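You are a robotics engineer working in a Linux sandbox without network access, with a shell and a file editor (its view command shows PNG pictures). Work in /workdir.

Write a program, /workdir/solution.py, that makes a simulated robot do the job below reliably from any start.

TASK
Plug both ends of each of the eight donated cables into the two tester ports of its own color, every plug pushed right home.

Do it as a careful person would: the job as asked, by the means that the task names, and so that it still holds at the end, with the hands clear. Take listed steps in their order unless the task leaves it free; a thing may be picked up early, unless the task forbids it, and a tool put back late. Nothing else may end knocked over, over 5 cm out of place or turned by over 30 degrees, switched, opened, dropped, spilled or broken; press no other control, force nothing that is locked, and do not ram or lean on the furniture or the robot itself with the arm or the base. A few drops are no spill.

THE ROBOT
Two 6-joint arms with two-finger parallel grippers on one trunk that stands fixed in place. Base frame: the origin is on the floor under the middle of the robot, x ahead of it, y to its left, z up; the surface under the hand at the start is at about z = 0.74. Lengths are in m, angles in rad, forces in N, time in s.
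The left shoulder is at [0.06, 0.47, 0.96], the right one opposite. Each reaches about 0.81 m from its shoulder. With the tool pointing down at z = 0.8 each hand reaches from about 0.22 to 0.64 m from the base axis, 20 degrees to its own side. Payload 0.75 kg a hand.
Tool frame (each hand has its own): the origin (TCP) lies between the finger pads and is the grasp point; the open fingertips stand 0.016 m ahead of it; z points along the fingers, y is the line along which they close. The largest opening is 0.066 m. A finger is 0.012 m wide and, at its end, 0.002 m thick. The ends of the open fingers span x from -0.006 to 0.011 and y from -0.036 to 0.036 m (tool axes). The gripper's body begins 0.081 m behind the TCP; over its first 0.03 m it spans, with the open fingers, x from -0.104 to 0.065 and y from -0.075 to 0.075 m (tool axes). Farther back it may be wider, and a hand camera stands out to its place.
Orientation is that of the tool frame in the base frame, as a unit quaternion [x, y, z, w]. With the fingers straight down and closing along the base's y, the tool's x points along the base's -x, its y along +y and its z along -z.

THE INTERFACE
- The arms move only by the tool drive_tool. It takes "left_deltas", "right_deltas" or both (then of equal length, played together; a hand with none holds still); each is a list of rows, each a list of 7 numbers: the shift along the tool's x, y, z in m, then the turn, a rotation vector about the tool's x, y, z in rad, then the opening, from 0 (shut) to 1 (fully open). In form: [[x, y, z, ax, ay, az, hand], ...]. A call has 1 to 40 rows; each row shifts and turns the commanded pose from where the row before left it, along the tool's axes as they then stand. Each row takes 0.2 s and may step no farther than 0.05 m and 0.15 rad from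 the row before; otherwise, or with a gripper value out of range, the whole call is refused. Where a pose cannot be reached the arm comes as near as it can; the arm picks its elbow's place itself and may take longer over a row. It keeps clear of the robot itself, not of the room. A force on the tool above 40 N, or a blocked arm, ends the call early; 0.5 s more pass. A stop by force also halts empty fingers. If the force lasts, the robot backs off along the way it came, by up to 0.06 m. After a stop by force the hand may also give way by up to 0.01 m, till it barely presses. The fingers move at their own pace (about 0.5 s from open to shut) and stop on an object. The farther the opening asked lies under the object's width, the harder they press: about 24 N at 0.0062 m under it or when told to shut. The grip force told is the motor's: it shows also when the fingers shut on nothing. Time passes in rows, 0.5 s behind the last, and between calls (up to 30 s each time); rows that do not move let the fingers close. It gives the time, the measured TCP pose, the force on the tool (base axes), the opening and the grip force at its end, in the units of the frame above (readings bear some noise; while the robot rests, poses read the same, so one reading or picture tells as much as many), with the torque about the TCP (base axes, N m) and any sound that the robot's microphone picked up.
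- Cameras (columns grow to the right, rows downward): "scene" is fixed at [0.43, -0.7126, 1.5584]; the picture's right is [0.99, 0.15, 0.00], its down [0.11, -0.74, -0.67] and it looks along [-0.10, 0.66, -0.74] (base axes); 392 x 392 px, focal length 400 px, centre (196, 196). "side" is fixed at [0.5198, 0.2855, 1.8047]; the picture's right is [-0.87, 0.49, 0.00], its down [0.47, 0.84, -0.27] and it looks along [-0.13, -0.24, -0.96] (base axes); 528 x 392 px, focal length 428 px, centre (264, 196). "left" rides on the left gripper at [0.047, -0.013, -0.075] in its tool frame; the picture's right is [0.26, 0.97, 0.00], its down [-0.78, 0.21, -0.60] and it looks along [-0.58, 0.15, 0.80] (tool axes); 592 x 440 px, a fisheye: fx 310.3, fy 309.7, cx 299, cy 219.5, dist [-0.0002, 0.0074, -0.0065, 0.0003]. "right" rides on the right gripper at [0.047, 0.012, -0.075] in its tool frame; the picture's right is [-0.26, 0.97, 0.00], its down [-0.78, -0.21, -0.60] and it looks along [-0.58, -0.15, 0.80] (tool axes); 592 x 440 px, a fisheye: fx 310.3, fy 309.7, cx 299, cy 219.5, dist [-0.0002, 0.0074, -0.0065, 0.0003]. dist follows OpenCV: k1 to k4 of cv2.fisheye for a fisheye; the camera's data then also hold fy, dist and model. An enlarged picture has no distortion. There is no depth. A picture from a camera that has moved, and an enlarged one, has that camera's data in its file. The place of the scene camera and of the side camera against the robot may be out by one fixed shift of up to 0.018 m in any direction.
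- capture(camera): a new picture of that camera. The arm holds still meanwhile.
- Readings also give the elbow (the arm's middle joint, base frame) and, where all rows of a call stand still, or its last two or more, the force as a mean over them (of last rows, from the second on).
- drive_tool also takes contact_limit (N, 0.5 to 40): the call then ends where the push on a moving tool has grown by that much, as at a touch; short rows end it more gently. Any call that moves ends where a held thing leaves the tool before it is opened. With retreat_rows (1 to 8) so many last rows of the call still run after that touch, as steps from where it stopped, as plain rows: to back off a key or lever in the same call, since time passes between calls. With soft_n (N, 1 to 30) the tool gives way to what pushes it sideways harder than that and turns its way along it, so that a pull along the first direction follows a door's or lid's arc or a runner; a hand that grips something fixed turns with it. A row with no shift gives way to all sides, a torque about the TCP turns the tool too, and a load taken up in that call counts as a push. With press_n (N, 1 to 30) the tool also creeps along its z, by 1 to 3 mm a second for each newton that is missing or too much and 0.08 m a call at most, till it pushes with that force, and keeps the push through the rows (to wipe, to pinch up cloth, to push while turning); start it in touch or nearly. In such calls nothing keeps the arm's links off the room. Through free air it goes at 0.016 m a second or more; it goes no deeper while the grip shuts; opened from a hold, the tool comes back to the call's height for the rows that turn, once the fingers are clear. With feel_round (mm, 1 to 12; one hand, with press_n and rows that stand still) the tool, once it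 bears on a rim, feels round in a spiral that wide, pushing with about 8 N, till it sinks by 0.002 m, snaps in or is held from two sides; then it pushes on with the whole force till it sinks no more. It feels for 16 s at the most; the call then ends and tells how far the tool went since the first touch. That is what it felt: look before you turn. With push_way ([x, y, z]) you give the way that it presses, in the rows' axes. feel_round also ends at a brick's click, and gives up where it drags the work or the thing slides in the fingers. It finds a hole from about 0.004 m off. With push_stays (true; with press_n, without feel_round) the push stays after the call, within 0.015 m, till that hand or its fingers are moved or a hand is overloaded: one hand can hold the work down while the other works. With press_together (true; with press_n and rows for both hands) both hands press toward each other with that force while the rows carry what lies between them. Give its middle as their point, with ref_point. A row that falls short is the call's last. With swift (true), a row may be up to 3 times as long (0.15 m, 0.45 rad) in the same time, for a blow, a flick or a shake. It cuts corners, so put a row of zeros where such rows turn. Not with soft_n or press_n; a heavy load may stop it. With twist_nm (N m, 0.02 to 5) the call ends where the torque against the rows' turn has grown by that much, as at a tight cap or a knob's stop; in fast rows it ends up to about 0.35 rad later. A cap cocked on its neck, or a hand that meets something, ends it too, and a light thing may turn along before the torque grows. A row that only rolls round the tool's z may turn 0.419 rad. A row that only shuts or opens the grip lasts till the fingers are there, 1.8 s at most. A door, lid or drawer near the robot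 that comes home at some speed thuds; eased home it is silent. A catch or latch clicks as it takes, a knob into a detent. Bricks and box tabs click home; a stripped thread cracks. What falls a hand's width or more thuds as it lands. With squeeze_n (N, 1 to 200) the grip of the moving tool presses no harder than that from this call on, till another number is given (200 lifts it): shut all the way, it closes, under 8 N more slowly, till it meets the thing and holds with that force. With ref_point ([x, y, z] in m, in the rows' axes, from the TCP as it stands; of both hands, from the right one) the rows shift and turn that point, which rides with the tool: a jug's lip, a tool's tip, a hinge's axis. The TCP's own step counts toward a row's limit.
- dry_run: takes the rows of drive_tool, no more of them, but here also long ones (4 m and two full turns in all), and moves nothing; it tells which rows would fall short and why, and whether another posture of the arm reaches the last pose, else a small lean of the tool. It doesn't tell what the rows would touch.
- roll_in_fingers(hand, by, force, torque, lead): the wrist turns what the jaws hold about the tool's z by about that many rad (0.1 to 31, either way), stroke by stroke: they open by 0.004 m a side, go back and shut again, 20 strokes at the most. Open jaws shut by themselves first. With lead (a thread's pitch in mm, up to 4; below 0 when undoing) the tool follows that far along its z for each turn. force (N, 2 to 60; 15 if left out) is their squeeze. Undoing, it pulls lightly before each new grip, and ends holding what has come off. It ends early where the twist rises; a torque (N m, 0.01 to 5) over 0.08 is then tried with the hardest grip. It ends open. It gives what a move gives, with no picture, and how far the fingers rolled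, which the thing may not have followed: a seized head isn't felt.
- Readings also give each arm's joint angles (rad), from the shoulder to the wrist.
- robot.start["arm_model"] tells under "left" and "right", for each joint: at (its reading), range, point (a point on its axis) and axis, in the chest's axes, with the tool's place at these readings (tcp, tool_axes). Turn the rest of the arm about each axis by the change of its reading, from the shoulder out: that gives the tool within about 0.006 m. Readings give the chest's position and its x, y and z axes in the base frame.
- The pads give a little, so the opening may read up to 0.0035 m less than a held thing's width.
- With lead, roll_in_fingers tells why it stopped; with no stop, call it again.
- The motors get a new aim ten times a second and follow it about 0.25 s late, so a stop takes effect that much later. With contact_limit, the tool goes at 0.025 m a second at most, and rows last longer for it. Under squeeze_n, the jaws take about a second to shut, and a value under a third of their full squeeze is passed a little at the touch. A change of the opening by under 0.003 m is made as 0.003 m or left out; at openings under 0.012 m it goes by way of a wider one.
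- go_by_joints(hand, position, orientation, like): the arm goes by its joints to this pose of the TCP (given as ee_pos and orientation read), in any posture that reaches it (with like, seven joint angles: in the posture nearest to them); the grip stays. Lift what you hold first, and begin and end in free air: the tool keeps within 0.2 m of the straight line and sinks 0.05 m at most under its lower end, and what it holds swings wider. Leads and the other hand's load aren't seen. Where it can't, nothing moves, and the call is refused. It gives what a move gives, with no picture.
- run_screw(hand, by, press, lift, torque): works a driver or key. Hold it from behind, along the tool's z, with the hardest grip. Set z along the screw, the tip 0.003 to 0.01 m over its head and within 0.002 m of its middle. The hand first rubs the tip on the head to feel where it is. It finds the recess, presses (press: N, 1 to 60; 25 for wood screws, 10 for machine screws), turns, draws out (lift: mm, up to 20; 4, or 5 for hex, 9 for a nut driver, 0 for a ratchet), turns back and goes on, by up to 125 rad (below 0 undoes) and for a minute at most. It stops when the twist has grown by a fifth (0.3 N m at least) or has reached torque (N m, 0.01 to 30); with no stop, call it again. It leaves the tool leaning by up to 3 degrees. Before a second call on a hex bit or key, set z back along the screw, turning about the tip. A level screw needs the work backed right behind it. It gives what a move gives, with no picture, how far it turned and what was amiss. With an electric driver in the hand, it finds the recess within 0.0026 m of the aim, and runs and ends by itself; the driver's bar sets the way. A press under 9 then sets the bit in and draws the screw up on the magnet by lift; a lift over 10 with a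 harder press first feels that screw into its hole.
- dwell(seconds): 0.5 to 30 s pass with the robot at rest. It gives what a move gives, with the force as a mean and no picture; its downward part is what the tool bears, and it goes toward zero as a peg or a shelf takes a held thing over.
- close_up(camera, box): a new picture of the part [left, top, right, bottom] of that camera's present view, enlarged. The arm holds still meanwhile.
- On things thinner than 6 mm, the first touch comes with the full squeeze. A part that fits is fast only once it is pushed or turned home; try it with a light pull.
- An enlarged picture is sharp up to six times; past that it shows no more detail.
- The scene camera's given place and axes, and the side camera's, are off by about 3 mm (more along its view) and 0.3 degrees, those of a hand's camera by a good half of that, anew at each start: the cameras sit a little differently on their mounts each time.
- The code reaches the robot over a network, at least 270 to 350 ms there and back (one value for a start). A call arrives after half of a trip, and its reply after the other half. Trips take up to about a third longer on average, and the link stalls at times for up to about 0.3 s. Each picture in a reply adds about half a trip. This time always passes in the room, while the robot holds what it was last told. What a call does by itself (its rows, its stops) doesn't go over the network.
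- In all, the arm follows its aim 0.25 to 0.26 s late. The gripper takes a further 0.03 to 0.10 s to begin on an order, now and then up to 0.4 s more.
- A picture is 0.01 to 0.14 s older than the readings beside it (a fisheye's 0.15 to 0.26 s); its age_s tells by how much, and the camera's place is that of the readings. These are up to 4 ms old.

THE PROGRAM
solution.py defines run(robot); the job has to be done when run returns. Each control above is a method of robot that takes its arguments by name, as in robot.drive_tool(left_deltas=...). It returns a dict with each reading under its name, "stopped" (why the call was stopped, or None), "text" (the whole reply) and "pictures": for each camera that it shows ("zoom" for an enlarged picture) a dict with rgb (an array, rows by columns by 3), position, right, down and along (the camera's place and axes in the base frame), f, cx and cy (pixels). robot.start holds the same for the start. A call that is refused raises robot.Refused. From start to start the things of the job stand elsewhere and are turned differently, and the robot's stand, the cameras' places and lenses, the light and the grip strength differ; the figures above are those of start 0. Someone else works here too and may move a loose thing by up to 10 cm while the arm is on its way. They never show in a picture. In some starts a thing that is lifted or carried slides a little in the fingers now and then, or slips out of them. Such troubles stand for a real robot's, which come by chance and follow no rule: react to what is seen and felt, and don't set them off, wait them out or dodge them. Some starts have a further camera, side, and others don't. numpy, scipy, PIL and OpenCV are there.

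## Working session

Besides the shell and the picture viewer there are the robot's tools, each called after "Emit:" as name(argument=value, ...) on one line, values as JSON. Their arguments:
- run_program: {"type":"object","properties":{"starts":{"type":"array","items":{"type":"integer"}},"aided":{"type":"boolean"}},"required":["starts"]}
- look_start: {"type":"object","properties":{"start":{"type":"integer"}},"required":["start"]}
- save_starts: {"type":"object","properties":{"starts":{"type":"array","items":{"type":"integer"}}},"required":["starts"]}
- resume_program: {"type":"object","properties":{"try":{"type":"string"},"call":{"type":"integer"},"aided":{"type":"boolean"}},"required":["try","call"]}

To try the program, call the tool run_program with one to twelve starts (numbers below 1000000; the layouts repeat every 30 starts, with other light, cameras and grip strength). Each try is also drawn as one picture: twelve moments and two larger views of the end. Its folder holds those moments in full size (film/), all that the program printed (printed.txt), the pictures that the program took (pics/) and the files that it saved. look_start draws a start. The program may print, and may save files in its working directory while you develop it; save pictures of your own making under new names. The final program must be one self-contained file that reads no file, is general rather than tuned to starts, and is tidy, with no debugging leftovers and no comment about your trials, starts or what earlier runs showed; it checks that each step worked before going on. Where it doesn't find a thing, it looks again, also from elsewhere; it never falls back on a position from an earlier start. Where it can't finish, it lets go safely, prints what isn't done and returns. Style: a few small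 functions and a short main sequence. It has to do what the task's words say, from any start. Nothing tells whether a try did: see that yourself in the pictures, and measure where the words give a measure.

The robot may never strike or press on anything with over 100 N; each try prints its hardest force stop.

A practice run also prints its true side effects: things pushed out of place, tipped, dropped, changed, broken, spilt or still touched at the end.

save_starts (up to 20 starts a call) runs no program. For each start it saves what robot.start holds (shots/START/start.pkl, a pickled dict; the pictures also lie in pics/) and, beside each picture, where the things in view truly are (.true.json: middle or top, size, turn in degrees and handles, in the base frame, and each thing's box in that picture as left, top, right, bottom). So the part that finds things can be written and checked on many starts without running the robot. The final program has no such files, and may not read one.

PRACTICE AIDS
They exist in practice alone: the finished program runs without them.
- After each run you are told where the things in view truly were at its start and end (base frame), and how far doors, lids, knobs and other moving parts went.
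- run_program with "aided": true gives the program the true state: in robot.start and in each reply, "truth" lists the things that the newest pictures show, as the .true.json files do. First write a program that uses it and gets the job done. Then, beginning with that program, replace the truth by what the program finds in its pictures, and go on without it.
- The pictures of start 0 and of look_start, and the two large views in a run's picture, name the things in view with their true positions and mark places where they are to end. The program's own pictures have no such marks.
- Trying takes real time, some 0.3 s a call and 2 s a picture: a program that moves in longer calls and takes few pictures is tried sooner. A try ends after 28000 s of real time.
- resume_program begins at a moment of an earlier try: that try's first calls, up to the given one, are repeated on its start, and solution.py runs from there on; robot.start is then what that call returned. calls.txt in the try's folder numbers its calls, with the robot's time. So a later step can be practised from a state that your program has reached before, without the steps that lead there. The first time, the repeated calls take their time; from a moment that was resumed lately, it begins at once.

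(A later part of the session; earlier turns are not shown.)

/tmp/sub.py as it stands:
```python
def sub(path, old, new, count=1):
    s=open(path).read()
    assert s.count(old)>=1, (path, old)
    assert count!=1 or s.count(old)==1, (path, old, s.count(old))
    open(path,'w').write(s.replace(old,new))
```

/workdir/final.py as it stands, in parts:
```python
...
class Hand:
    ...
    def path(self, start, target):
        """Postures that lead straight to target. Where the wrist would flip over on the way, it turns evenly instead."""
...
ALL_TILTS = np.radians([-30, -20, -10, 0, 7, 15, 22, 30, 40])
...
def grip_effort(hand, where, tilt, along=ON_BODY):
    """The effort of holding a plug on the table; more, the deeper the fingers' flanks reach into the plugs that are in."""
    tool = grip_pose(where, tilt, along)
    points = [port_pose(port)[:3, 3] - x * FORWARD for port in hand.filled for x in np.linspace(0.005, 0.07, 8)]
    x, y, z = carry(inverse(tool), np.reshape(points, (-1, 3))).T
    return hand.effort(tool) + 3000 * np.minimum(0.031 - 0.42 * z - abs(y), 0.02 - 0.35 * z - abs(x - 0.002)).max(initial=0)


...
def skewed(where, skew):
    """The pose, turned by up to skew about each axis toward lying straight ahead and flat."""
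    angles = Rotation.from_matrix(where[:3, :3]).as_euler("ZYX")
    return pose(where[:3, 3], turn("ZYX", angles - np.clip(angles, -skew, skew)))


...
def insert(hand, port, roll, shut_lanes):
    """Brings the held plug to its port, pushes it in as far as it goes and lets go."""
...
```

```bash
cd /workdir && sed -n 900,1270p final.py
```

```text
def plan_insertion(hand, where, port):
    """The effort, tilt and roll with which this hand best takes a plug and pushes it in."""
    options = sorted((max(effort, 0.75 * grip_effort(hand, where, tilt)) + 0.2 * effort, tilt, roll)
                     for tilt, (effort, roll) in zip(TILTS, hand.efforts[port]) if effort < np.inf)
    return next((option for option in options if option[0] < np.inf and can_carry(hand, where, seated(port, -0.045), option[1])),
                (np.inf, 0, 0))


def skewed(where, skew):
    """The pose, turned by up to skew about each axis toward lying straight ahead and flat."""
    angles = Rotation.from_matrix(where[:3, :3]).as_euler("ZYX")
    return pose(where[:3, 3], turn("ZYX", angles - np.clip(angles, -skew, skew)))


def plan_handling(hand, where, place=None, along=ON_BODY):
    """The effort, tilt and skew with which this hand best takes a plug and lays it down at place.

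    Fingers that stand askew turn the plug as they shut.
    """
    laying = [0 if place is None else grip_effort(hand, place, tilt, along) for tilt in ALL_TILTS]
    options = sorted((max(grip_effort(hand, skewed(where, skew), tilt, along), 1.5 * other - 15) + 3 * abs(tilt - 0.2) + 40 * skew, tilt, skew)
                     for skew in (0, 0.4, 0.8) for tilt, other in zip(ALL_TILTS, laying) if other < np.inf)
    return next(((effort, tilt, skew) for effort, tilt, skew in options
                 if effort < HARDEST and (place is None or can_carry(hand, skewed(where, skew), place, tilt, along))), (HARDEST, 0, 0))


def half_width(kind, along):
    return 0.0045 if along < -HALF_BODY else kind.width / 2


def finger_gaps(table, plug, along):
    """How much of the table is free on the left and on the right of a plug, where the fingers come down."""
    gaps = np.arange(0.0015, 0.0121, 0.0005)
    x, y = np.meshgrid(along + np.linspace(-0.007, 0.006, 14), half_width(plug.kind, along) + gaps)
    taken = [table.read(table.things, carry(plug.where, np.dstack([x, side * y, 0 * x]))).mean(1) > 0.2 for side in (1, -1)]
    return np.array([gaps[np.argmax(np.r_[row[:-1], True])] for row in taken])


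def plan_grip(table, plug, jammed):
    """The place along a plug where the fingers have the most room; on its sleeve only if its body is hemmed in."""
    costs = {ON_BODY: 0, -0.005: 0.4, 0.001: 0.4, -0.008: 1, ON_SLEEVE: -100 if jammed else 7}
    for along in costs:
        gaps = finger_gaps(table, plug, along)
        costs[along] += np.sum((500 * np.maximum(0.0085 - gaps, 0)) ** 2 + 15 * (gaps < 0.005))
    return min(costs, key=costs.get)


# ---------------------------------------------------------------- seeing a plug closely

RESTING = [0.005, 0.005, 1e-4, 1e-4, 1e-4, 0.15]
LOOSE = [0.005, 0.005, 0.003, 0.3, 0.15, 0.15]
STANDING = [0.005, 0.005, 0.005, 0.5, 0.3, 0.3]
JUST_TAKEN = [0.001, 0.001, 0.0004, 0.003, 0.01, 0.003]
FIRM = [0.0005, 0.0003, 0.0005, 0.003, 0.1, 0.003]
SLID = [0.003, 0.001, 0.0015, 0.003, 0.1, 0.003]
LEVEL_IN_PORT = [0.004, 0.0004, 0.0004, 0.001, 0.005, 0.05]
SETTLED_IN_PORT = [0.003, 0.0002, 0.0002, 0.001, 0.03, 0.05]
ASKEW_IN_PORT = [0.004, 0.0004, 0.0004, 0.03, 0.1, 0.1]
SLIP_COSTS = [8, 8, 8, 0.5, 0.5, 0.5]
FINE = (0.003, 0.0015, 0.001)


def best(fits):
    return max(fits, key=lambda fit: fit[1])


def identify(zoom, plug):
    """The kind and pose of a plug that fit the picture best, and how well; lying flat is preferred."""
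    fits = []
    for kind in dict.fromkeys(PORT_KINDS[plug.colour]):
        trials = [(0, RESTING, 0.06)] + [(roll, LOOSE, 0) for roll in ((0,) if kind.round else (0, -0.7, 0.7, 1.57))]
        for roll, slack, bonus in trials:
            height = max(abs(np.sin(roll)) * kind.width, np.cos(roll) * kind.height) / 2
            start = pose(zoom.hit(zoom.project(plug.where[:3, 3]), height), turn("z", heading(plug.where)) @ turn("x", roll))
            where, share = fit_plug([zoom], plug.colour, kind, start, slack, (0.005, *FINE))
            sunk = max(0, -0.001 - carry(where, body_points(kind))[:, 2].min())
            fits.append((Plug(plug.colour, kind, where), share + bonus - 40 * sunk))
    return best(fits)


def identify_standing(zoom, plug):
    """The same for a plug that stands on its tip, held up by its cable; a middling fit counts for nothing."""
    def fit(kind, start):
        height = 0.002 + (HALF_BODY + kind.tip) * max(-start[2, 0], 0.15)
        start = pose(zoom.hit(zoom.project(start[:3, 3]), height), start[:3, :3])
        where, share = fit_plug([zoom], plug.colour, kind, start, STANDING, (0.005, *FINE))
        return Plug(plug.colour, kind, where), share

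    nudges = np.vstack([np.eye(6), -np.eye(6)]) * (0.004, 0.003, 0.003, 0.4, 0.3, 0.3)
    fits = [fit(kind, pose(plug.where[:3, 3], turn("ZY", (yaw, pitch)))) for kind in dict.fromkeys(PORT_KINDS[plug.colour])
            for yaw in np.arange(8) * np.pi / 4 for pitch in (0.6, 1.1)]
    for _ in range(2):
        leaders = sorted(fits, key=lambda fit: -fit[1])[:3]
        fits += [fit(seen.kind, seen.where @ twist(nudge)) for seen, _ in leaders for nudge in nudges]
    seen, share = best(fits)
    return seen, (share - 0.08) * (share > 0.7 and seen.where[2, 0] < -0.3)


def points_backward(zoom, plug):
    """Whether the cable shows at the end that was taken for the tip."""
    axis = np.outer([1, -1], np.linspace(0.022, 0.027, 8))[..., None] * FORWARD
    front, rear = colour_signal(zoom.sample(zoom.project(carry(plug.where, axis))), plug.colour).mean(1)
    return front > 1.2 * max(rear, 0.04)


def inspect(hand, plug):
    """Looks at a plug from just above it; gives it as it truly lies and what else lies around it."""
    hovers = [(shifted(tool_pose(plug.where[:3, 3], heading(plug.where) * share, tilt) @ pose([0, 0, -0.08]),
                       UP * 0.08 * (1 - np.cos(tilt))), 10 * (1 - share) + 8 * abs(tilt - 0.25))
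              for share in (1, 0.5, 0) for tilt in ALL_TILTS]
    hover, ease = best((hover, -hand.effort(hover) - cost) for hover, cost in hovers)
    if ease == -np.inf:
        raise Setback("the plug is out of reach")
    hand.opening = 0.05
    hand.travel(hover)
    table = TableMap(hand.look())
    near = [where for _, where in spot_plugs(table, plug.colour) if distance(where, plug.where) < 0.02]
    zoom = hand.look_at(plug.where[:3, 3], 0.036)
    seen, share = identify(zoom, plug)
    if share < 0.87:
        starts = near[:1] + [seen.where @ pose(x * FORWARD) for x in (-0.006, 0, 0.006)]
        seen, share = best([(seen, share)] + [identify(zoom, plug._replace(where=where)) for where in starts])
    if points_backward(zoom, seen):
        seen, share = identify(zoom, seen._replace(where=seen.where @ pose(rotation=turn("z", np.pi))))
    if share < 0.7:
        seen, share = best([(seen, share), identify_standing(zoom, plug)])
    if share < 0.45:
        raise Mirage(plug)
    for part in (body_points(seen.kind), SLEEVE):
        table.erase(hand.view, carry(seen.where, part))
    return seen._replace(where=top_up(seen.where, seen.kind)), table


def measure(hand, slack):
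    """Finds where the held plug sits between the fingers now; it may have slid or swung there."""
    if abs(hand.width + PAD_GIVE - hand.plug.kind.width) > 0.0008:
        raise Setback("the fingers don't hold the plug by its sides")
    expected = hand.pose @ hand.held
    zoom = hand.look_at(expected[:3, 3], 0.03)

    def fit(start, slack):
        return fit_plug([zoom], hand.plug.colour, hand.plug.kind, start, slack, FINE, "ends")

    where, share = fit(expected, slack)
    if share < 0.25 or distance(where, expected) > 0.002:
        fits = [(where, share + 0.02)] + [fit(expected @ twist([x, 0, 0, 0, pitch, 0]), SLID)
                                          for x in (0, -0.004, 0.004, -0.008, 0.008) for pitch in (0, -0.25, 0.25)]
        where, share = max(fits, key=lambda fit: fit[1] - np.linalg.norm(untwist(inverse(expected) @ fit[0]) * SLIP_COSTS))
    if share < 0.13:
        raise Setback("the plug doesn't show in the fingers")
    hand.held = inverse(hand.pose) @ where


def fit_in_port(views, port, slack, droops=(0,)):
    """The pose of the plug that sticks in a port, and the share of its outline that shows it."""
    kind = port_kind(port)
    return best(fit_plug(views, port.colour, kind, seated(port, depth, 0, yaw, droop), slack, FINE, "rear", HALF_BODY + kind.tip - depth)
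                for depth in np.arange(kind.tip, -0.004, -0.003) for yaw in (0, -0.12, 0.12, -0.25, 0.25) for droop in droops)


def shortfall(zoom, port):
    """How far the plug in a port is from being right home; infinite if the port is empty."""
    where, share = fit_in_port([zoom], port, LEVEL_IN_PORT)
    where = fit_plug([zoom], port.colour, port_kind(port), where, SETTLED_IN_PORT, FINE[1:], "ends", HALF_BODY)[0]
    return -carry(where, HALF_BODY * FORWARD)[0] if share > 0.14 else np.inf


def view_panel(hand, colour):
    hand.opening = FULL_OPENING
    hand.travel(hand.first_easy([tool_pose([-0.1, panel_y(colour), 0.14], 0, tilt) for tilt in TILTS[1:]]))
    hand.look()
    return hand.look_at(np.array([-0.02, panel_y(colour), PORT_Z]), 0.05)


# ---------------------------------------------------------------- moving a plug

LIFT = 0.018


def pick(hand, plug, table, tilt, skew, along):
    """Brings the open fingers down on either side of a plug, clear of its neighbours, and shuts them."""
    left, right = np.clip((finger_gaps(table, plug, along) - 0.0025) / 2, 0.0015, 0.0045)
    where = skewed(plug.where, skew)
    tool = grip_pose(where @ pose([0, (left - right) / 2, 0]), tilt, along)
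    hand.opening = 2 * half_width(plug.kind, along) / np.cos(skew) + 0.012 * np.tan(skew) + left + right
    try:
        hand.move(shifted(tool @ pose([0, 0, -0.028]), 0.03 * UP), tool @ pose([0, 0, -0.028]))
        lead = hand.arrive(tool @ pose([0, 0, -0.019]), tool[:3, 2], 0.0008, 3)
    except Setback:
        raise Jam(plug)
    hand.command(hand.angles_for(tool) + lead, stride=0.005, soft_n=30, contact_limit=15)
    if hand.misses(tool) > 0.007:
        raise Jam(plug)
    hand.grip(0.0)
    if hand.width < 0.002:
        raise Jam(plug)
    held = inverse(hand.pose) @ where
    hand.plug = plug
    hand.held = pose(held[:3, 3] * (1, 0, 1), FINGERS_DOWN @ turn("y", -np.arctan2(-held[2, 0], -held[0, 0])))


def route(hand, goal, shut_lanes, hop=0.0):
    """Poses that take the held plug low over the table to goal, passing plugged cables at their far end.

    On a long last stretch it rises to the height hop, so as not to shove loose cables ahead of it.
    """
    start = hand.pose @ hand.held
    way = [at_height(start, max(start[2, 3] + 0.008, goal[2, 3]))]
    if any(in_lane(np.linspace(start[:3, 3], goal[:3, 3], 30), colour).any() for colour in shut_lanes):
        x = np.clip(start[0, 3], BACK_X, LOOP_X + 0.02)
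        height = max(way[0][2, 3], 0.045 if x > LOOP_X - 0.01 else 0)
        way = [at_height(start, height), pose([x, start[1, 3], height], start[:3, :3]), pose([x, goal[1, 3], height], goal[:3, :3])]
    if hop and distance(way[-1], goal) > 0.07:
        way += [at_height(between(way[-1], goal, share), hop) for share in (0.3, 0.95)]
    return way + [goal]


def let_go(hand):
    hand.plug = None
    hand.grip(min(max(hand.width + 0.009, 0.018), FULL_OPENING))
    back = hand.pose @ pose([0, 0, -0.02])
    hand.move(back, at_height(back, max(TRAVEL_Z, back[2, 3] + 0.02)))


def lay(hand, place, shut_lanes):
    """Sets the held plug down; a flat one that was taken standing on its edge is tipped over, each time the other way."""
    kind = hand.plug.kind
    if not kind.round and abs(hand.width + PAD_GIVE - kind.height) < 0.0006:
        place, hand.tipping = shifted(place, 0.01 * UP), -hand.tipping
        tipped = (place @ pose(rotation=turn("x", roll)) for roll in (hand.tipping, -hand.tipping))
        place = next((other for other in tipped if hand.effort(other @ inverse(hand.held)) < 80), place)
    lowest = carry(place @ inverse(hand.held), FINGER_TIPS)[:, 2].min()
    hand.bring(*route(hand, shifted(place, UP * LIFT), shut_lanes), shifted(place, UP * max(0.0005, 0.002 - lowest)))
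    let_go(hand)


# ---------------------------------------------------------------- plugging in

STEP, ENTERED, MOST_FORCE, PRESS_FORCE, SHOVE_FORCE = 0.002, 0.003, 28, 33, 35
AIMS = np.array([(0, 0, 0), (0, 0.0006, -0.0008), (0, -0.0006, 0.0008), (0, 0.0006, 0.0008), (0, -0.0006, -0.0008)])
WIGGLES = np.array([(0, 3, 0), (0, -3, 0), (0, 4.5, 0), (0, -4.5, 0), (0, 0, 5), (0, 0, -5), (0, 3, 0), (0, -3, 0)])


def tip_offset(hand, port):
    return tip_of(hand.pose @ hand.held, port)


def axis_of(hand, port, roll, aside):
    """The tool's pose as a function of the held plug's depth in the port."""
    return lambda depth: shifted(seated(port, depth, roll), aside) @ inverse(hand.held)


def strain(hand, force):
    """How far the joints have to be led for the tool to push with this force."""
    return hand.read[:3, :3] @ hand.pose[:3, :3].T @ force @ hand.chain.forward(hand.angles)[1][:3] / STIFFNESS


def approach(hand, port, roll, aside):
    """Lines the tip up just before the mouth; gives the joint lead that keeps it moving straight."""
    axis = axis_of(hand, port, roll, aside)
    hand.move(axis(-0.02))
    hand.look()
    for _ in range(3):
        lead = hand.arrive(axis(-0.008), FORWARD, 0.0005, 2)
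        for depth in (-0.005, -0.003, -0.0015):
            goal = hand.angles_for(axis(depth))
            hand.follow(goal + lead, stride=0.003, soft_n=30)
            lead = lead + 0.5 * (goal - hand.angles)
        if np.linalg.norm((tip_offset(hand, port) - aside)[1:]) < 0.0007:
            break
    return lead


def push(hand, port, roll, aside, lead, first_force=8, overshoot=0.002):
    """Pushes straight in, by short steps and with growing force, till the plug snaps home, sticks or slips.

    A tip that sticks at the mouth is wiggled.
    """
    axis, force, trim, wiggles = axis_of(hand, port, roll, aside), 0.0, np.zeros(6), 0
    offset, sideways = tip_offset(hand, port) - aside, np.zeros(3)
    for _ in range(50):
        depth = offset[0]
        trim = 0.8 * trim + 0.3 * (hand.angles_for(axis(depth)) - hand.angles)
        goal = hand.angles_for(axis(depth + STEP)) + lead + trim + strain(hand, force * FORWARD + sideways)
        if hand.bear(goal, stride=0.003, soft_n=30):
            return
        offset = tip_offset(hand, port) - aside
        limit = max(first_force, min(6000 * offset[0] - 1, MOST_FORCE)) if offset[0] > -0.0015 else 4
        stuck = force >= limit and offset[0] - depth < 0.0004
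        if (hand.snapped or offset[0] > port_kind(port).tip + overshoot or abs(offset[1:]).max() > 0.004
                or np.linalg.norm(hand.wrench[:3]) > 37 or (stuck and (abs(offset[0]) > ENTERED or wiggles == len(WIGGLES)))):
            break
        sideways, wiggles = (WIGGLES[wiggles], wiggles + 1) if stuck else (np.zeros(3), wiggles)
        force = np.clip(force + 1500 * (0.0015 - offset[0] + depth), 0, limit) * (force > 0 or offset[0] > -0.001 or offset[0] - depth < 0.0002)
    here = hand.angles_for(axis(offset[0]))
    hand.command(here + lead - FRICTION * np.sign(hand.angles_for(axis(offset[0] + STEP)) - here) + trim, stride=0.003, soft_n=30)


def insert(hand, port, roll, shut_lanes):
    """Brings the held plug to its port, pushes it in as far as it goes and lets go."""
    measure(hand, JUST_TAKEN)
    low = at_height(seated(port, -0.025 if hand.held[2, 0] < 0.5 else -0.045), 0.021)
    hand.bring(*route(hand, low, shut_lanes, 0.055))
    for aim in AIMS:
        hand.look()
        measure(hand, FIRM)
        if hand.effort(seated(port, None, roll) @ inverse(hand.held)) > 60:
            raise Setback("the plug has swung in the fingers")
        hand.snapped, aside = False, aim + (0, hand.bias, 0)
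        push(hand, port, roll, aside, approach(hand, port, roll, aside))
        if hand.snapped:
            hand.bias += 0.35 * (np.clip(tip_offset(hand, port)[1], -0.001, 0.0013) - hand.bias)
        if hand.snapped or tip_offset(hand, port)[0] > ENTERED:
            return let_go(hand)
        hand.bring(seated(port, -0.015, roll), low, stride=0.006)
    raise Setback("the plug won't go in")


def hold_sleeve(tilt):
    return hold(tilt, ON_SLEEVE) @ pose([0.002, 0, 0.006])


def shove(hand, port, axis, lead):
    """One brisk push of bounded force, for a plug that a slow one doesn't move."""
    goal = hand.angles_for(axis(tip_offset(hand, port)[0] + 0.004)) + lead + strain(hand, SHOVE_FORCE * FORWARD)
    stopped = hand.bear(goal, stride=0.03, rest=2)
    if not stopped:
        hand.follow(hand.angles + SAG, stride=0.01, soft_n=30)


def press_home(hand, port, zoom):
    """Straightens a plug that is part of the way in and pushes it from behind its shoulder, where the fingers can't slip."""
    (effort, roll), tilt = min(zip(port_efforts(hand, port, hold_sleeve), TILTS))
    if effort == np.inf:
        raise Setback("the port is out of reach")
    where = fit_in_port([zoom], port, LEVEL_IN_PORT)[0]
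    hand.opening = 0.05
    hand.travel(at_height(seated(port, tip_of(where, port)[0] - 0.03, roll) @ hold_sleeve(tilt), TRAVEL_Z))
    hand.look()
    where, share = fit_in_port([zoom, hand.look_at(where[:3, 3], 0.035)], port, ASKEW_IN_PORT, (0, 0.15))
    straight = seated(port, tip_of(where, port)[0], roll)
    tool = shifted(straight, carry(where, ON_SLEEVE * FORWARD) - carry(straight, ON_SLEEVE * FORWARD)) @ hold_sleeve(tilt)
    hand.opening, behind = 0.024, shifted(tool, -0.008 * FORWARD)
    hand.move(at_height(behind, TRAVEL_Z), behind)
    lead = hand.arrive(tool, FORWARD, 0.0008, 3)
    hand.grip(0.0)
    hand.held, hand.snapped = inverse(hold_sleeve(tilt)), False
    if 0.002 < hand.width < 0.0095:
        hand.follow(hand.angles_for(straight @ hold_sleeve(tilt)) + lead, stride=0.003, soft_n=30)
        aside = np.array([0, hand.bias, 0])
        push(hand, port, roll, aside, lead, PRESS_FORCE, 0.01)
        if not hand.snapped and abs(tip_offset(hand, port)[1:]).max() < 0.004:
            shove(hand, port, axis_of(hand, port, roll, aside), lead)
    let_go(hand)


# ---------------------------------------------------------------- the job

PORTS = [port for colour in range(8) for port in ports_of(colour)]
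ORDER, ROUNDS = (0, 1, 2, 7, 6, 3, 5, 4), 3
FAULTS = (Setback, np.linalg.LinAlgError, ValueError, cv2.error)


class Bench:
    """The two hands, the state of the ports and what was last seen on the table."""

    def __init__(self, robot):
        self.filled, self.snapped, self.home, self.begun, self.presses = set(), set(), set(), set(), Counter()
        self.plugs, self.mirages, self.jams, self.tables = [], [], [], []
        self.hands = [Hand(robot, side, self.filled) for side in ("left", "right")]
```

```bash
cd /workdir && sed -n 1270,1660p final.py
```

```text
        self.hands = [Hand(robot, side, self.filled) for side in ("left", "right")]

    def use(self, hand):
        for other in self.hands:
            if other is not hand and not other.parked:
                other.travel(self.parking(other))
                other.parked = True
        return hand

    def parking(self, hand):
        return tool_pose([-0.2, self.middle() + 0.33 * hand.sign, 0.25])

    def hand_near(self, y):
        return self.hands[int(y < self.middle())]

    def base(self):
        """Where the robot stands, going by the places of its two shoulders."""
        left, right = (carry(hand.calibration.origin(), hand.chain.points[0]) for hand in self.hands)
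        facing = turn("z", np.arctan2(right[0] - left[0], left[1] - right[1]))
        return pose((left + right) / 2, facing) @ pose(-np.mean([hand.chain.points[0] for hand in self.hands], axis=0))

    def middle(self):
        """Where the robot's middle plane meets the tester."""
        return carry(self.base(), [0.4, 0, TABLE_Z])[1]

    def shut_lanes(self, but=None):
        return {port.colour for port in self.filled} - {but}

    def open_ports(self, colour):
        return [port for port in ports_of(colour) if port not in self.filled]

    def loose(self, colour):
        return [plug for plug in self.plugs if plug.colour == colour]


def calibrate(bench):
    """Each hand looks at the tester from several places, which shows how its arm's readings are off."""
    for hand in bench.hands:
        bench.use(hand)
        for x, y, z, yaw in ((-0.25, 0.3, 0.2, 0), (-0.25, 0.18, 0.18, 0.26), (-0.25, 0.05, 0.18, -0.17),
                             (-0.13, 0.1, 0.11, 0.17), (-0.12, 0.28, 0.1, -0.17)):
            hand.travel(tool_pose([x, bench.middle() + hand.sign * y, z], hand.sign * yaw, 0.3))
            hand.look()


def overlaps(plug, others):
    """Whether one of the others, of the same colour, takes up the same place."""
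    return any(other.colour == plug.colour and np.all(abs(inverse(other.where) @ plug.where)[:2, 3] < (0.024, 0.011))
               for other in others)


def survey(bench, colour):
    """Finds the loose plugs around a colour's ports, looking farther afield till that colour's are all seen."""
    bench.tables, sightings = [], []
    lane = np.clip(panel_y(colour), -0.28, 0.28)
    for count, (x, aside) in enumerate(((-0.25, 0), (-0.15, 0), (-0.2, 0.12), (-0.2, -0.12), (-0.2, 0.3), (-0.2, -0.3))):
        y = np.clip(lane + aside, -0.38, 0.38)
        hand = bench.use(bench.hand_near(y))
        hand.opening = FULL_OPENING
        hand.travel(hand.first_easy([tool_pose([x, y, 0.19], 0, tilt) for tilt in ALL_TILTS[3:7]]))
        bench.tables.append(TableMap(hand.look()))
        sightings += [(score, Plug(c, PORT_KINDS[c][0], where)) for c in range(8) if bench.open_ports(c)
                      for score, where in spot_plugs(bench.tables[-1], c) if abs(where[1, 3] - y) < 0.25]
        bench.plugs = []
        for score, plug in sorted(sightings, key=lambda sighting: -sighting[0]):
            if (score > (0.9 if count < 3 else 0.8) and len(bench.loose(plug.colour)) < len(bench.open_ports(plug.colour))
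                    and not overlaps(plug, bench.plugs + bench.mirages)):
                bench.plugs.append(plug)
        if count and len(bench.loose(colour)) == len(bench.open_ports(colour)):
            break


def free_places(bench, plug, wish, shut_lanes):
    """Places where a plug can be laid down, the best first."""
    points = np.mgrid[BACK_X - 0.01:-0.09:0.01, -0.42:0.421:0.01].reshape(2, -1).T
    cost = np.linalg.norm(points - wish, axis=1)
    for table in bench.tables:
        others = cv2.blur((table.things & (table.labels != plug.colour)).astype(np.float32), (33, 45))
        cost += 0.3 * table.read(others, points) / len(bench.tables)
    for colour in shut_lanes:
        cost[np.any([in_lane(points + margin, colour) for margin in ((0.02, 0), (0, 0.012), (0, -0.012))], axis=0)] = np.inf
    for other in bench.plugs:
        if not overlaps(other, [plug]):
            cost[np.all(abs(points - other.where[:2, 3]) < (0.055, 0.033), axis=1)] = np.inf
    return [pose([*points[i], plug.kind.height / 2]) for i in np.argsort(cost)[:150] if cost[i] < np.inf]


def inserter(bench, where, port, lenience=0):
    """The hand that can take a plug from there and push it into the port with ease, if there is one."""
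    hand, ease = best((hand, -plan_insertion(hand, where, port)[0]) for hand in bench.hands)
    easiest = min(min(hand.efforts[port])[0] for hand in bench.hands)
    return hand if -ease < (1.2 + 0.3 * lenience) * max(31, easiest + 3) else None


def end_for_end(plug):
    """Whether a plug points back at the robot, and the half turn by which it is then taken."""
    backward = abs(heading(plug.where)) > 2.1
    return backward, pose(rotation=turn("z", np.pi * backward))


def take_up(bench, plug, wish, shut_lanes, port=None):
    """Picks a plug up; gives the hand and a place for it near the wished one, from which it can be taken to the port.

    One that points back at the robot is only turned part of the way.
    """
    hand = bench.use(min(bench.hands, key=lambda hand: plan_handling(hand, plug.where @ end_for_end(plug)[1])[0]
                         + min(plan_handling(hand, pose([*wish, 0.006]))[0], 45)))
    plug, table = inspect(hand, plug)
    backward, flip = end_for_end(plug)
    along = 0 if backward else plan_grip(table, plug, overlaps(plug, bench.jams))
    if not backward and plan_handling(hand, plug.where, None, along)[0] == HARDEST:
        along = ON_SLEEVE
    places = free_places(bench, plug, wish, shut_lanes)
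    handy = (place for place in places[:40] if port is None or all(
        inserter(bench, place @ twist([-0.012, 0, 0, 0, 0, yaw]), port) for yaw in (-0.2, 0.2)))
    turned = [place @ twist([0, 0, 0, 0, 0, share * heading(plug.where)]) @ flip for share in (0.5, 0.7) for place in places[:40:2]]
    plug = plug._replace(where=plug.where @ flip)
    if plan_handling(hand, plug.where, None, along)[0] == HARDEST:
        raise Setback("the plug is out of reach")
    for place in turned if backward else chain(handy, places, turned):
        if min(hand.effort(grip_pose(place, tilt)) for tilt in ALL_TILTS[1::2]) < 40:
            effort, tilt, skew = plan_handling(hand, plug.where, place, along)
            if effort < HARDEST:
                pick(hand, plug, table, tilt, skew, along)
                return hand, place
    raise Setback("there is no place to lay the plug")


def relocate(bench, plug, wish, shut_lanes, port=None):
    lay(*take_up(bench, plug, wish, shut_lanes, port), bench.shut_lanes(plug.colour))


def put_down(bench, hand, wish):
    """Lays the held plug at a free place near the wished one; with no wish or no such place, right where it is."""
    where, shut_lanes = hand.pose @ hand.held, bench.shut_lanes(hand.plug.colour)
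    places = free_places(bench, hand.plug, wish, shut_lanes)[::3] if wish else []
    lay(hand, next((place for place in places if hand.effort(place @ inverse(hand.held)) < 60), at_height(where, 0.007)), shut_lanes)


def retreat(bench, plug):
    """The place behind the lanes where a plug can go without running into its twin, which follows along its own cable."""
    wish = np.array([BACK_X, plug.where[1, 3]])
    for twin in bench.loose(plug.colour):
        now, then = carry(inverse(twin.where), [plug.where[:3, 3], [*wish, 0]])[:, 1]
        if twin is not plug and abs(heading(twin.where)) < 0.9:
            wish[1] += np.sign(now) * np.clip(0.04 - np.sign(now) * then, 0, 0.06)
    return wish


def plug_in(bench, plug, port, tried):
    """Takes a plug to its port, or first to where a hand can do that."""
    hand, along = inserter(bench, plug.where, port, tried[port]), ON_BODY
    if hand:
        plug, table = inspect(bench.use(hand), plug)
        port = port if plug.kind == port_kind(port) else Port(port.colour, -port.side)
        along = plan_grip(table, plug, overlaps(plug, bench.jams))
    if not hand or not inserter(bench, plug.where, port, tried[port] + 0.2) or along == ON_SLEEVE:
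        tried[port] += 1
        return relocate(bench, plug, (-0.14, port_pose(port)[1, 3]), bench.shut_lanes(plug.colour), port)
    effort, tilt, roll = plan_insertion(hand, plug.where, port)
    if port in bench.filled or effort == np.inf:
        raise Setback("the plug can't be taken to its port")
    pick(hand, plug, table, tilt, 0, along)
    insert(hand, port, roll, bench.shut_lanes(plug.colour))
    bench.filled.add(port)
    if hand.snapped:
        bench.snapped.add(port)


def first_side(bench, colour):
    """The side (1 is left) to plug in first: the one that leads on the way to the lane, unless that hems its twin in."""
    mine, shut = bench.loose(colour), bench.shut_lanes()
    side = 1 if panel_y(colour) > np.mean([plug.where[1, 3] for plug in mine]) else -1
    twin = min(mine, key=lambda plug: side * plug.where[1, 3])
    return -side if colour + side in shut and colour - side not in shut and twin.where[0, 3] > LOOP_X else side


def obstacles(bench, colour):
    """The other cables' plugs that would be swept along or buried by this one; once it is half in, those near its ports."""
    mine, others = bench.loose(colour), [plug for plug in bench.plugs if plug.colour != colour]
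    if colour in bench.shut_lanes():
        return [other for other in others if in_lane(other.where[:3, 3], colour) and other.where[0, 3] > -0.12]
    return [other for other in others if in_lane(other.where[:3, 3], colour) or any(sweeps(plug, other) for plug in mine)]


def is_covered(bench, plug):
    """Whether a plugged-in cable runs across a plug or its neck, where fingers that draw the plug back would catch it."""
    x, y = np.mgrid[-0.05:0.014:0.001, -0.007:0.0071:0.001]
    strip = carry(plug.where, np.dstack([x, y, 0 * x]))
    return any(np.isin(table.read(table.labels, strip), list(bench.shut_lanes(plug.colour))).any(0).all() for table in bench.tables)


def can_wait_for(bench, colour, other):
    """Whether this cable's plugs get to their ports without crossing the other's lane."""
    side = np.sign(other - colour)
    return other not in bench.begun and colour not in bench.shut_lanes() and all(
        side * (plug.where[1, 3] - panel_y(other)) > LANE_HALF for plug in bench.loose(colour))


def caught_in(bench, colour):
    """The far lanes that this cable has been dragged into; it is likely to be looped through the cable plugged in there."""
    points = np.mgrid[LOOP_X:-0.02:0.001, -0.4:0.4:0.001].reshape(2, -1).T
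    mine = [points[table.read(table.labels, points) == colour] for table in bench.tables]
    return [lane for lane in bench.shut_lanes() if abs(lane - colour) > 1 and max(in_lane(seen, lane).sum() for seen in mine) > 350]


def unhook(bench, colour, lane):
    """Pulls a cable right out of the loop in that lane, which would twist its flat plugs and tug at them."""
    plug = min(bench.loose(colour), key=lambda plug: min(plan_handling(hand, plug.where)[0] for hand in bench.hands))
    side = np.sign(lane - colour)
    hand, far = take_up(bench, plug, (BACK_X, panel_y(lane) + 0.45 * side), bench.shut_lanes())
    hand.bring(*route(hand, shifted(far, UP * LIFT), bench.shut_lanes()))
    put_down(bench, hand, (BACK_X, far[1, 3] - 0.15 * side))


def next_step(bench, colour, tried):
    """Does the one thing that this cable needs next: frees it, makes room for it, or plugs one end in."""
    survey(bench, colour)
    if not bench.loose(colour):
        raise Setback("the plug can't be found")
    for lane in caught_in(bench, colour):
        if colour not in bench.shut_lanes() and not PORT_KINDS[colour][0].round and tried["unhooking"] < 2:
            tried["unhooking"] += 1
            return unhook(bench, colour, lane)
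    side, in_the_way = first_side(bench, colour), obstacles(bench, colour)
    mine = sorted(bench.loose(colour), key=lambda plug: -side * plug.where[1, 3])
    port = max(bench.open_ports(colour), key=lambda port: side * port.side)
    for other in in_the_way:
        if len(mine) == 2 and can_wait_for(bench, colour, other.colour):
            return plug_cable(bench, other.colour)
    if in_the_way and tried["clearing"] < 6:
        tried["clearing"] += 1
        plug = min(in_the_way, key=lambda plug: (is_covered(bench, plug),
                                                 2 * abs(retreat(bench, plug)[1] - plug.where[1, 3]) - plug.where[0, 3]))
        return relocate(bench, plug, retreat(bench, plug), bench.shut_lanes() | {colour})
    x, gap = mine[-1].where[0, 3], side * (port_pose(port)[1, 3] - mine[-1].where[1, 3])
    if len(mine) == 2 and gap < (0.11 if x > -0.09 else 0.025) and tried["spreading"] < 3:
        tried["spreading"] += 1
        room = 0.05 if colour + side in bench.shut_lanes() else max(gap, 0.08)
        return relocate(bench, mine[1], (min(x, -0.125), port_pose(port)[1, 3] - side * room), bench.shut_lanes(colour))
    plug_in(bench, mine[0], port, tried)


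def review(bench, colour):
    """Sees which of a colour's ports have a plug and which of those are right home; gives the picture.

    The picture alone is good to about a millimetre, so a plug must also have snapped in or been pressed hard.
    """
    zoom = view_panel(bench.use(bench.hand_near(panel_y(colour))), colour)
    for port in ports_of(colour):
        short = shortfall(zoom, port)
        if short > 0.0025:
            bench.snapped.discard(port)
            bench.presses[port] = 0
        allowed = 0.0015 * (port in bench.snapped) + 0.0003 * min(bench.presses[port], 3)
        for record, holds in ((bench.filled, short < np.inf), (bench.home, allowed and short < allowed)):
            (record.add if holds else record.discard)(port)
    return zoom


def finish(bench, port, zoom):
    """Presses a plug home that is only part of the way in."""
    hand = bench.use(min(bench.hands, key=lambda hand: min(hand.efforts[port])))
    press_home(hand, port, zoom)
    bench.presses[port] += 1
    if hand.snapped:
        bench.snapped.add(port)


def recover(bench):
    """Sets down whatever a hand still holds and takes the hands up out of the way."""
    for hand in bench.hands:
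        for attempt in range(4):
            try:
                if hand.plug and hand.width > 0.002 and attempt < 2:
                    x, y = hand.pose[:2, 3]
                    hand.move(shifted(hand.pose, FORWARD * (np.clip(x, TABLE_EDGE + 0.04, -0.08) - x)), stride=0.01)
                    put_down(bench, hand, None if attempt else (-0.14, y))
                if attempt < 3 and (hand.pose[2, 3] < TRAVEL_Z - 0.02 or not hand.opening):
                    let_go(hand)
                if attempt > 1 or hand.angles[4] < 0 or abs(hand.angles[3]) > 1.7 or distance(hand.aim, hand.read) > 0.025:
                    hand.straighten(bench.parking(hand))
                break
            except (*FAULTS, hand.robot.Refused):
                continue


def survives(bench, step, *arguments):
    """Does a step; if that goes wrong, it frees the hands and tells so."""
    try:
        step(bench, *arguments)
        bench.jams = []
    except Mirage as mirage:
        bench.mirages.append(mirage.args[0])
    except (*FAULTS, bench.hands[0].robot.Refused) as reason:
        bench.jams = [reason.args[0]] if isinstance(reason, Jam) and not bench.jams else []
        recover(bench)
        return False
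    return True


def advance(bench, colour, tried, unsure):
    """Checks on a cable's ports where that is due, and does what is needed next."""
    if unsure or not bench.open_ports(colour) or bench.filled.intersection(ports_of(colour)) - bench.snapped - bench.home:
        zoom = review(bench, colour)
        for port in ports_of(colour):
            if port in bench.filled - bench.home and tried["pressing", port] < 3:
                tried["pressing", port] += 1
                return finish(bench, port, zoom)
    if bench.open_ports(colour):
        return next_step(bench, colour, tried)
    tried["all"] = 1


def plug_cable(bench, colour):
    """Works on one cable till both its plugs are seen to be home or too much has gone wrong.

    Tells whether there was nothing to do.
    """
    tried, unsure, bench.mirages = Counter(), colour in bench.shut_lanes(), []
    bench.begun.add(colour)
    for step in range(18):
        unsure = not survives(bench, advance, colour, tried, unsure)
        tried["setbacks"] += unsure
        if tried["all"] or tried["setbacks"] > 3:
            return step == 0
    return False


def plug_all(bench):
    """Fills the ports from both ends of the tester toward its middle, then goes over them again till all are home."""
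    for hand in bench.hands:
        hand.base = bench.base()
        hand.efforts = {port: port_efforts(hand, port) for port in PORTS}
    for _ in range(ROUNDS):
        bench.begun = set()
        if all([plug_cable(bench, colour) for colour in ORDER if colour not in bench.begun]):
            return


def run(robot):
    try:
        bench = Bench(robot)
    except (*FAULTS, robot.Refused) as reason:
        return print(f"Not done: no plug is in, as {reason}.")
    survives(bench, calibrate)
    plug_all(bench)
    survives(bench, Bench.use, None)
    for port in PORTS:
        if port not in bench.home:
            print(f"Not done: the {COLOURS[port.colour]} plug in the {'left' if port.side > 0 else 'right'} port isn't home.")
```

```bash
cd /workdir && cat /tmp/sub.py && cat > /tmp/e9.py <<'EOF'
import sys; sys.path.insert(0,'/tmp')
from sub import sub
sub('src/e_plan.py', """    options = sorted((max(grip_effort(hand, skewed(where, skew), tilt, along), 1.5 * other - 15) + 3 * abs(tilt - 0.2) + 40 * skew, tilt, skew)
                     for skew in (0, 0.4, 0.8) for tilt, other in zip(ALL_TILTS, laying) if other < np.inf)
""", """    options = sorted((max(grip_effort(hand, skewed(where, skew), tilt, along), 1.5 * other - 15) + 3 * abs(tilt - 0.2) + 40 * skew,
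                      tilt, skew) for skew in (0, 0.4, 0.8) for tilt, other in zip(ALL_TILTS, laying) if other < np.inf)
""")
sub('src/f_act.py', """        force = np.clip(force + 1500 * (0.0015 - offset[0] + depth), 0, limit) * (force > 0 or offset[0] > -0.001 or offset[0] - depth < 0.0002)
""", """        if force > 0 or offset[0] > -0.001 or offset[0] - depth < 0.0002:
            force = np.clip(force + 1500 * (0.0015 - offset[0] + depth), 0, limit)
""")
EOF
python3 /tmp/e9.py && bash tools/final.sh go && diff final.py solution.py && grep -n "open(\|pickle\|import " solution.py
```

```text
def sub(path, old, new, count=1):
    s=open(path).read()
    assert s.count(old)>=1, (path, old)
    assert count!=1 or s.count(old)==1, (path, old, s.count(old))
    open(path,'w').write(s.replace(old,new))
1621 final.py
7:from collections import Counter, namedtuple
8:from itertools import chain
10:import cv2
11:import numpy as np
12:from scipy import ndimage
13:from scipy.spatial.transform import Rotation
```

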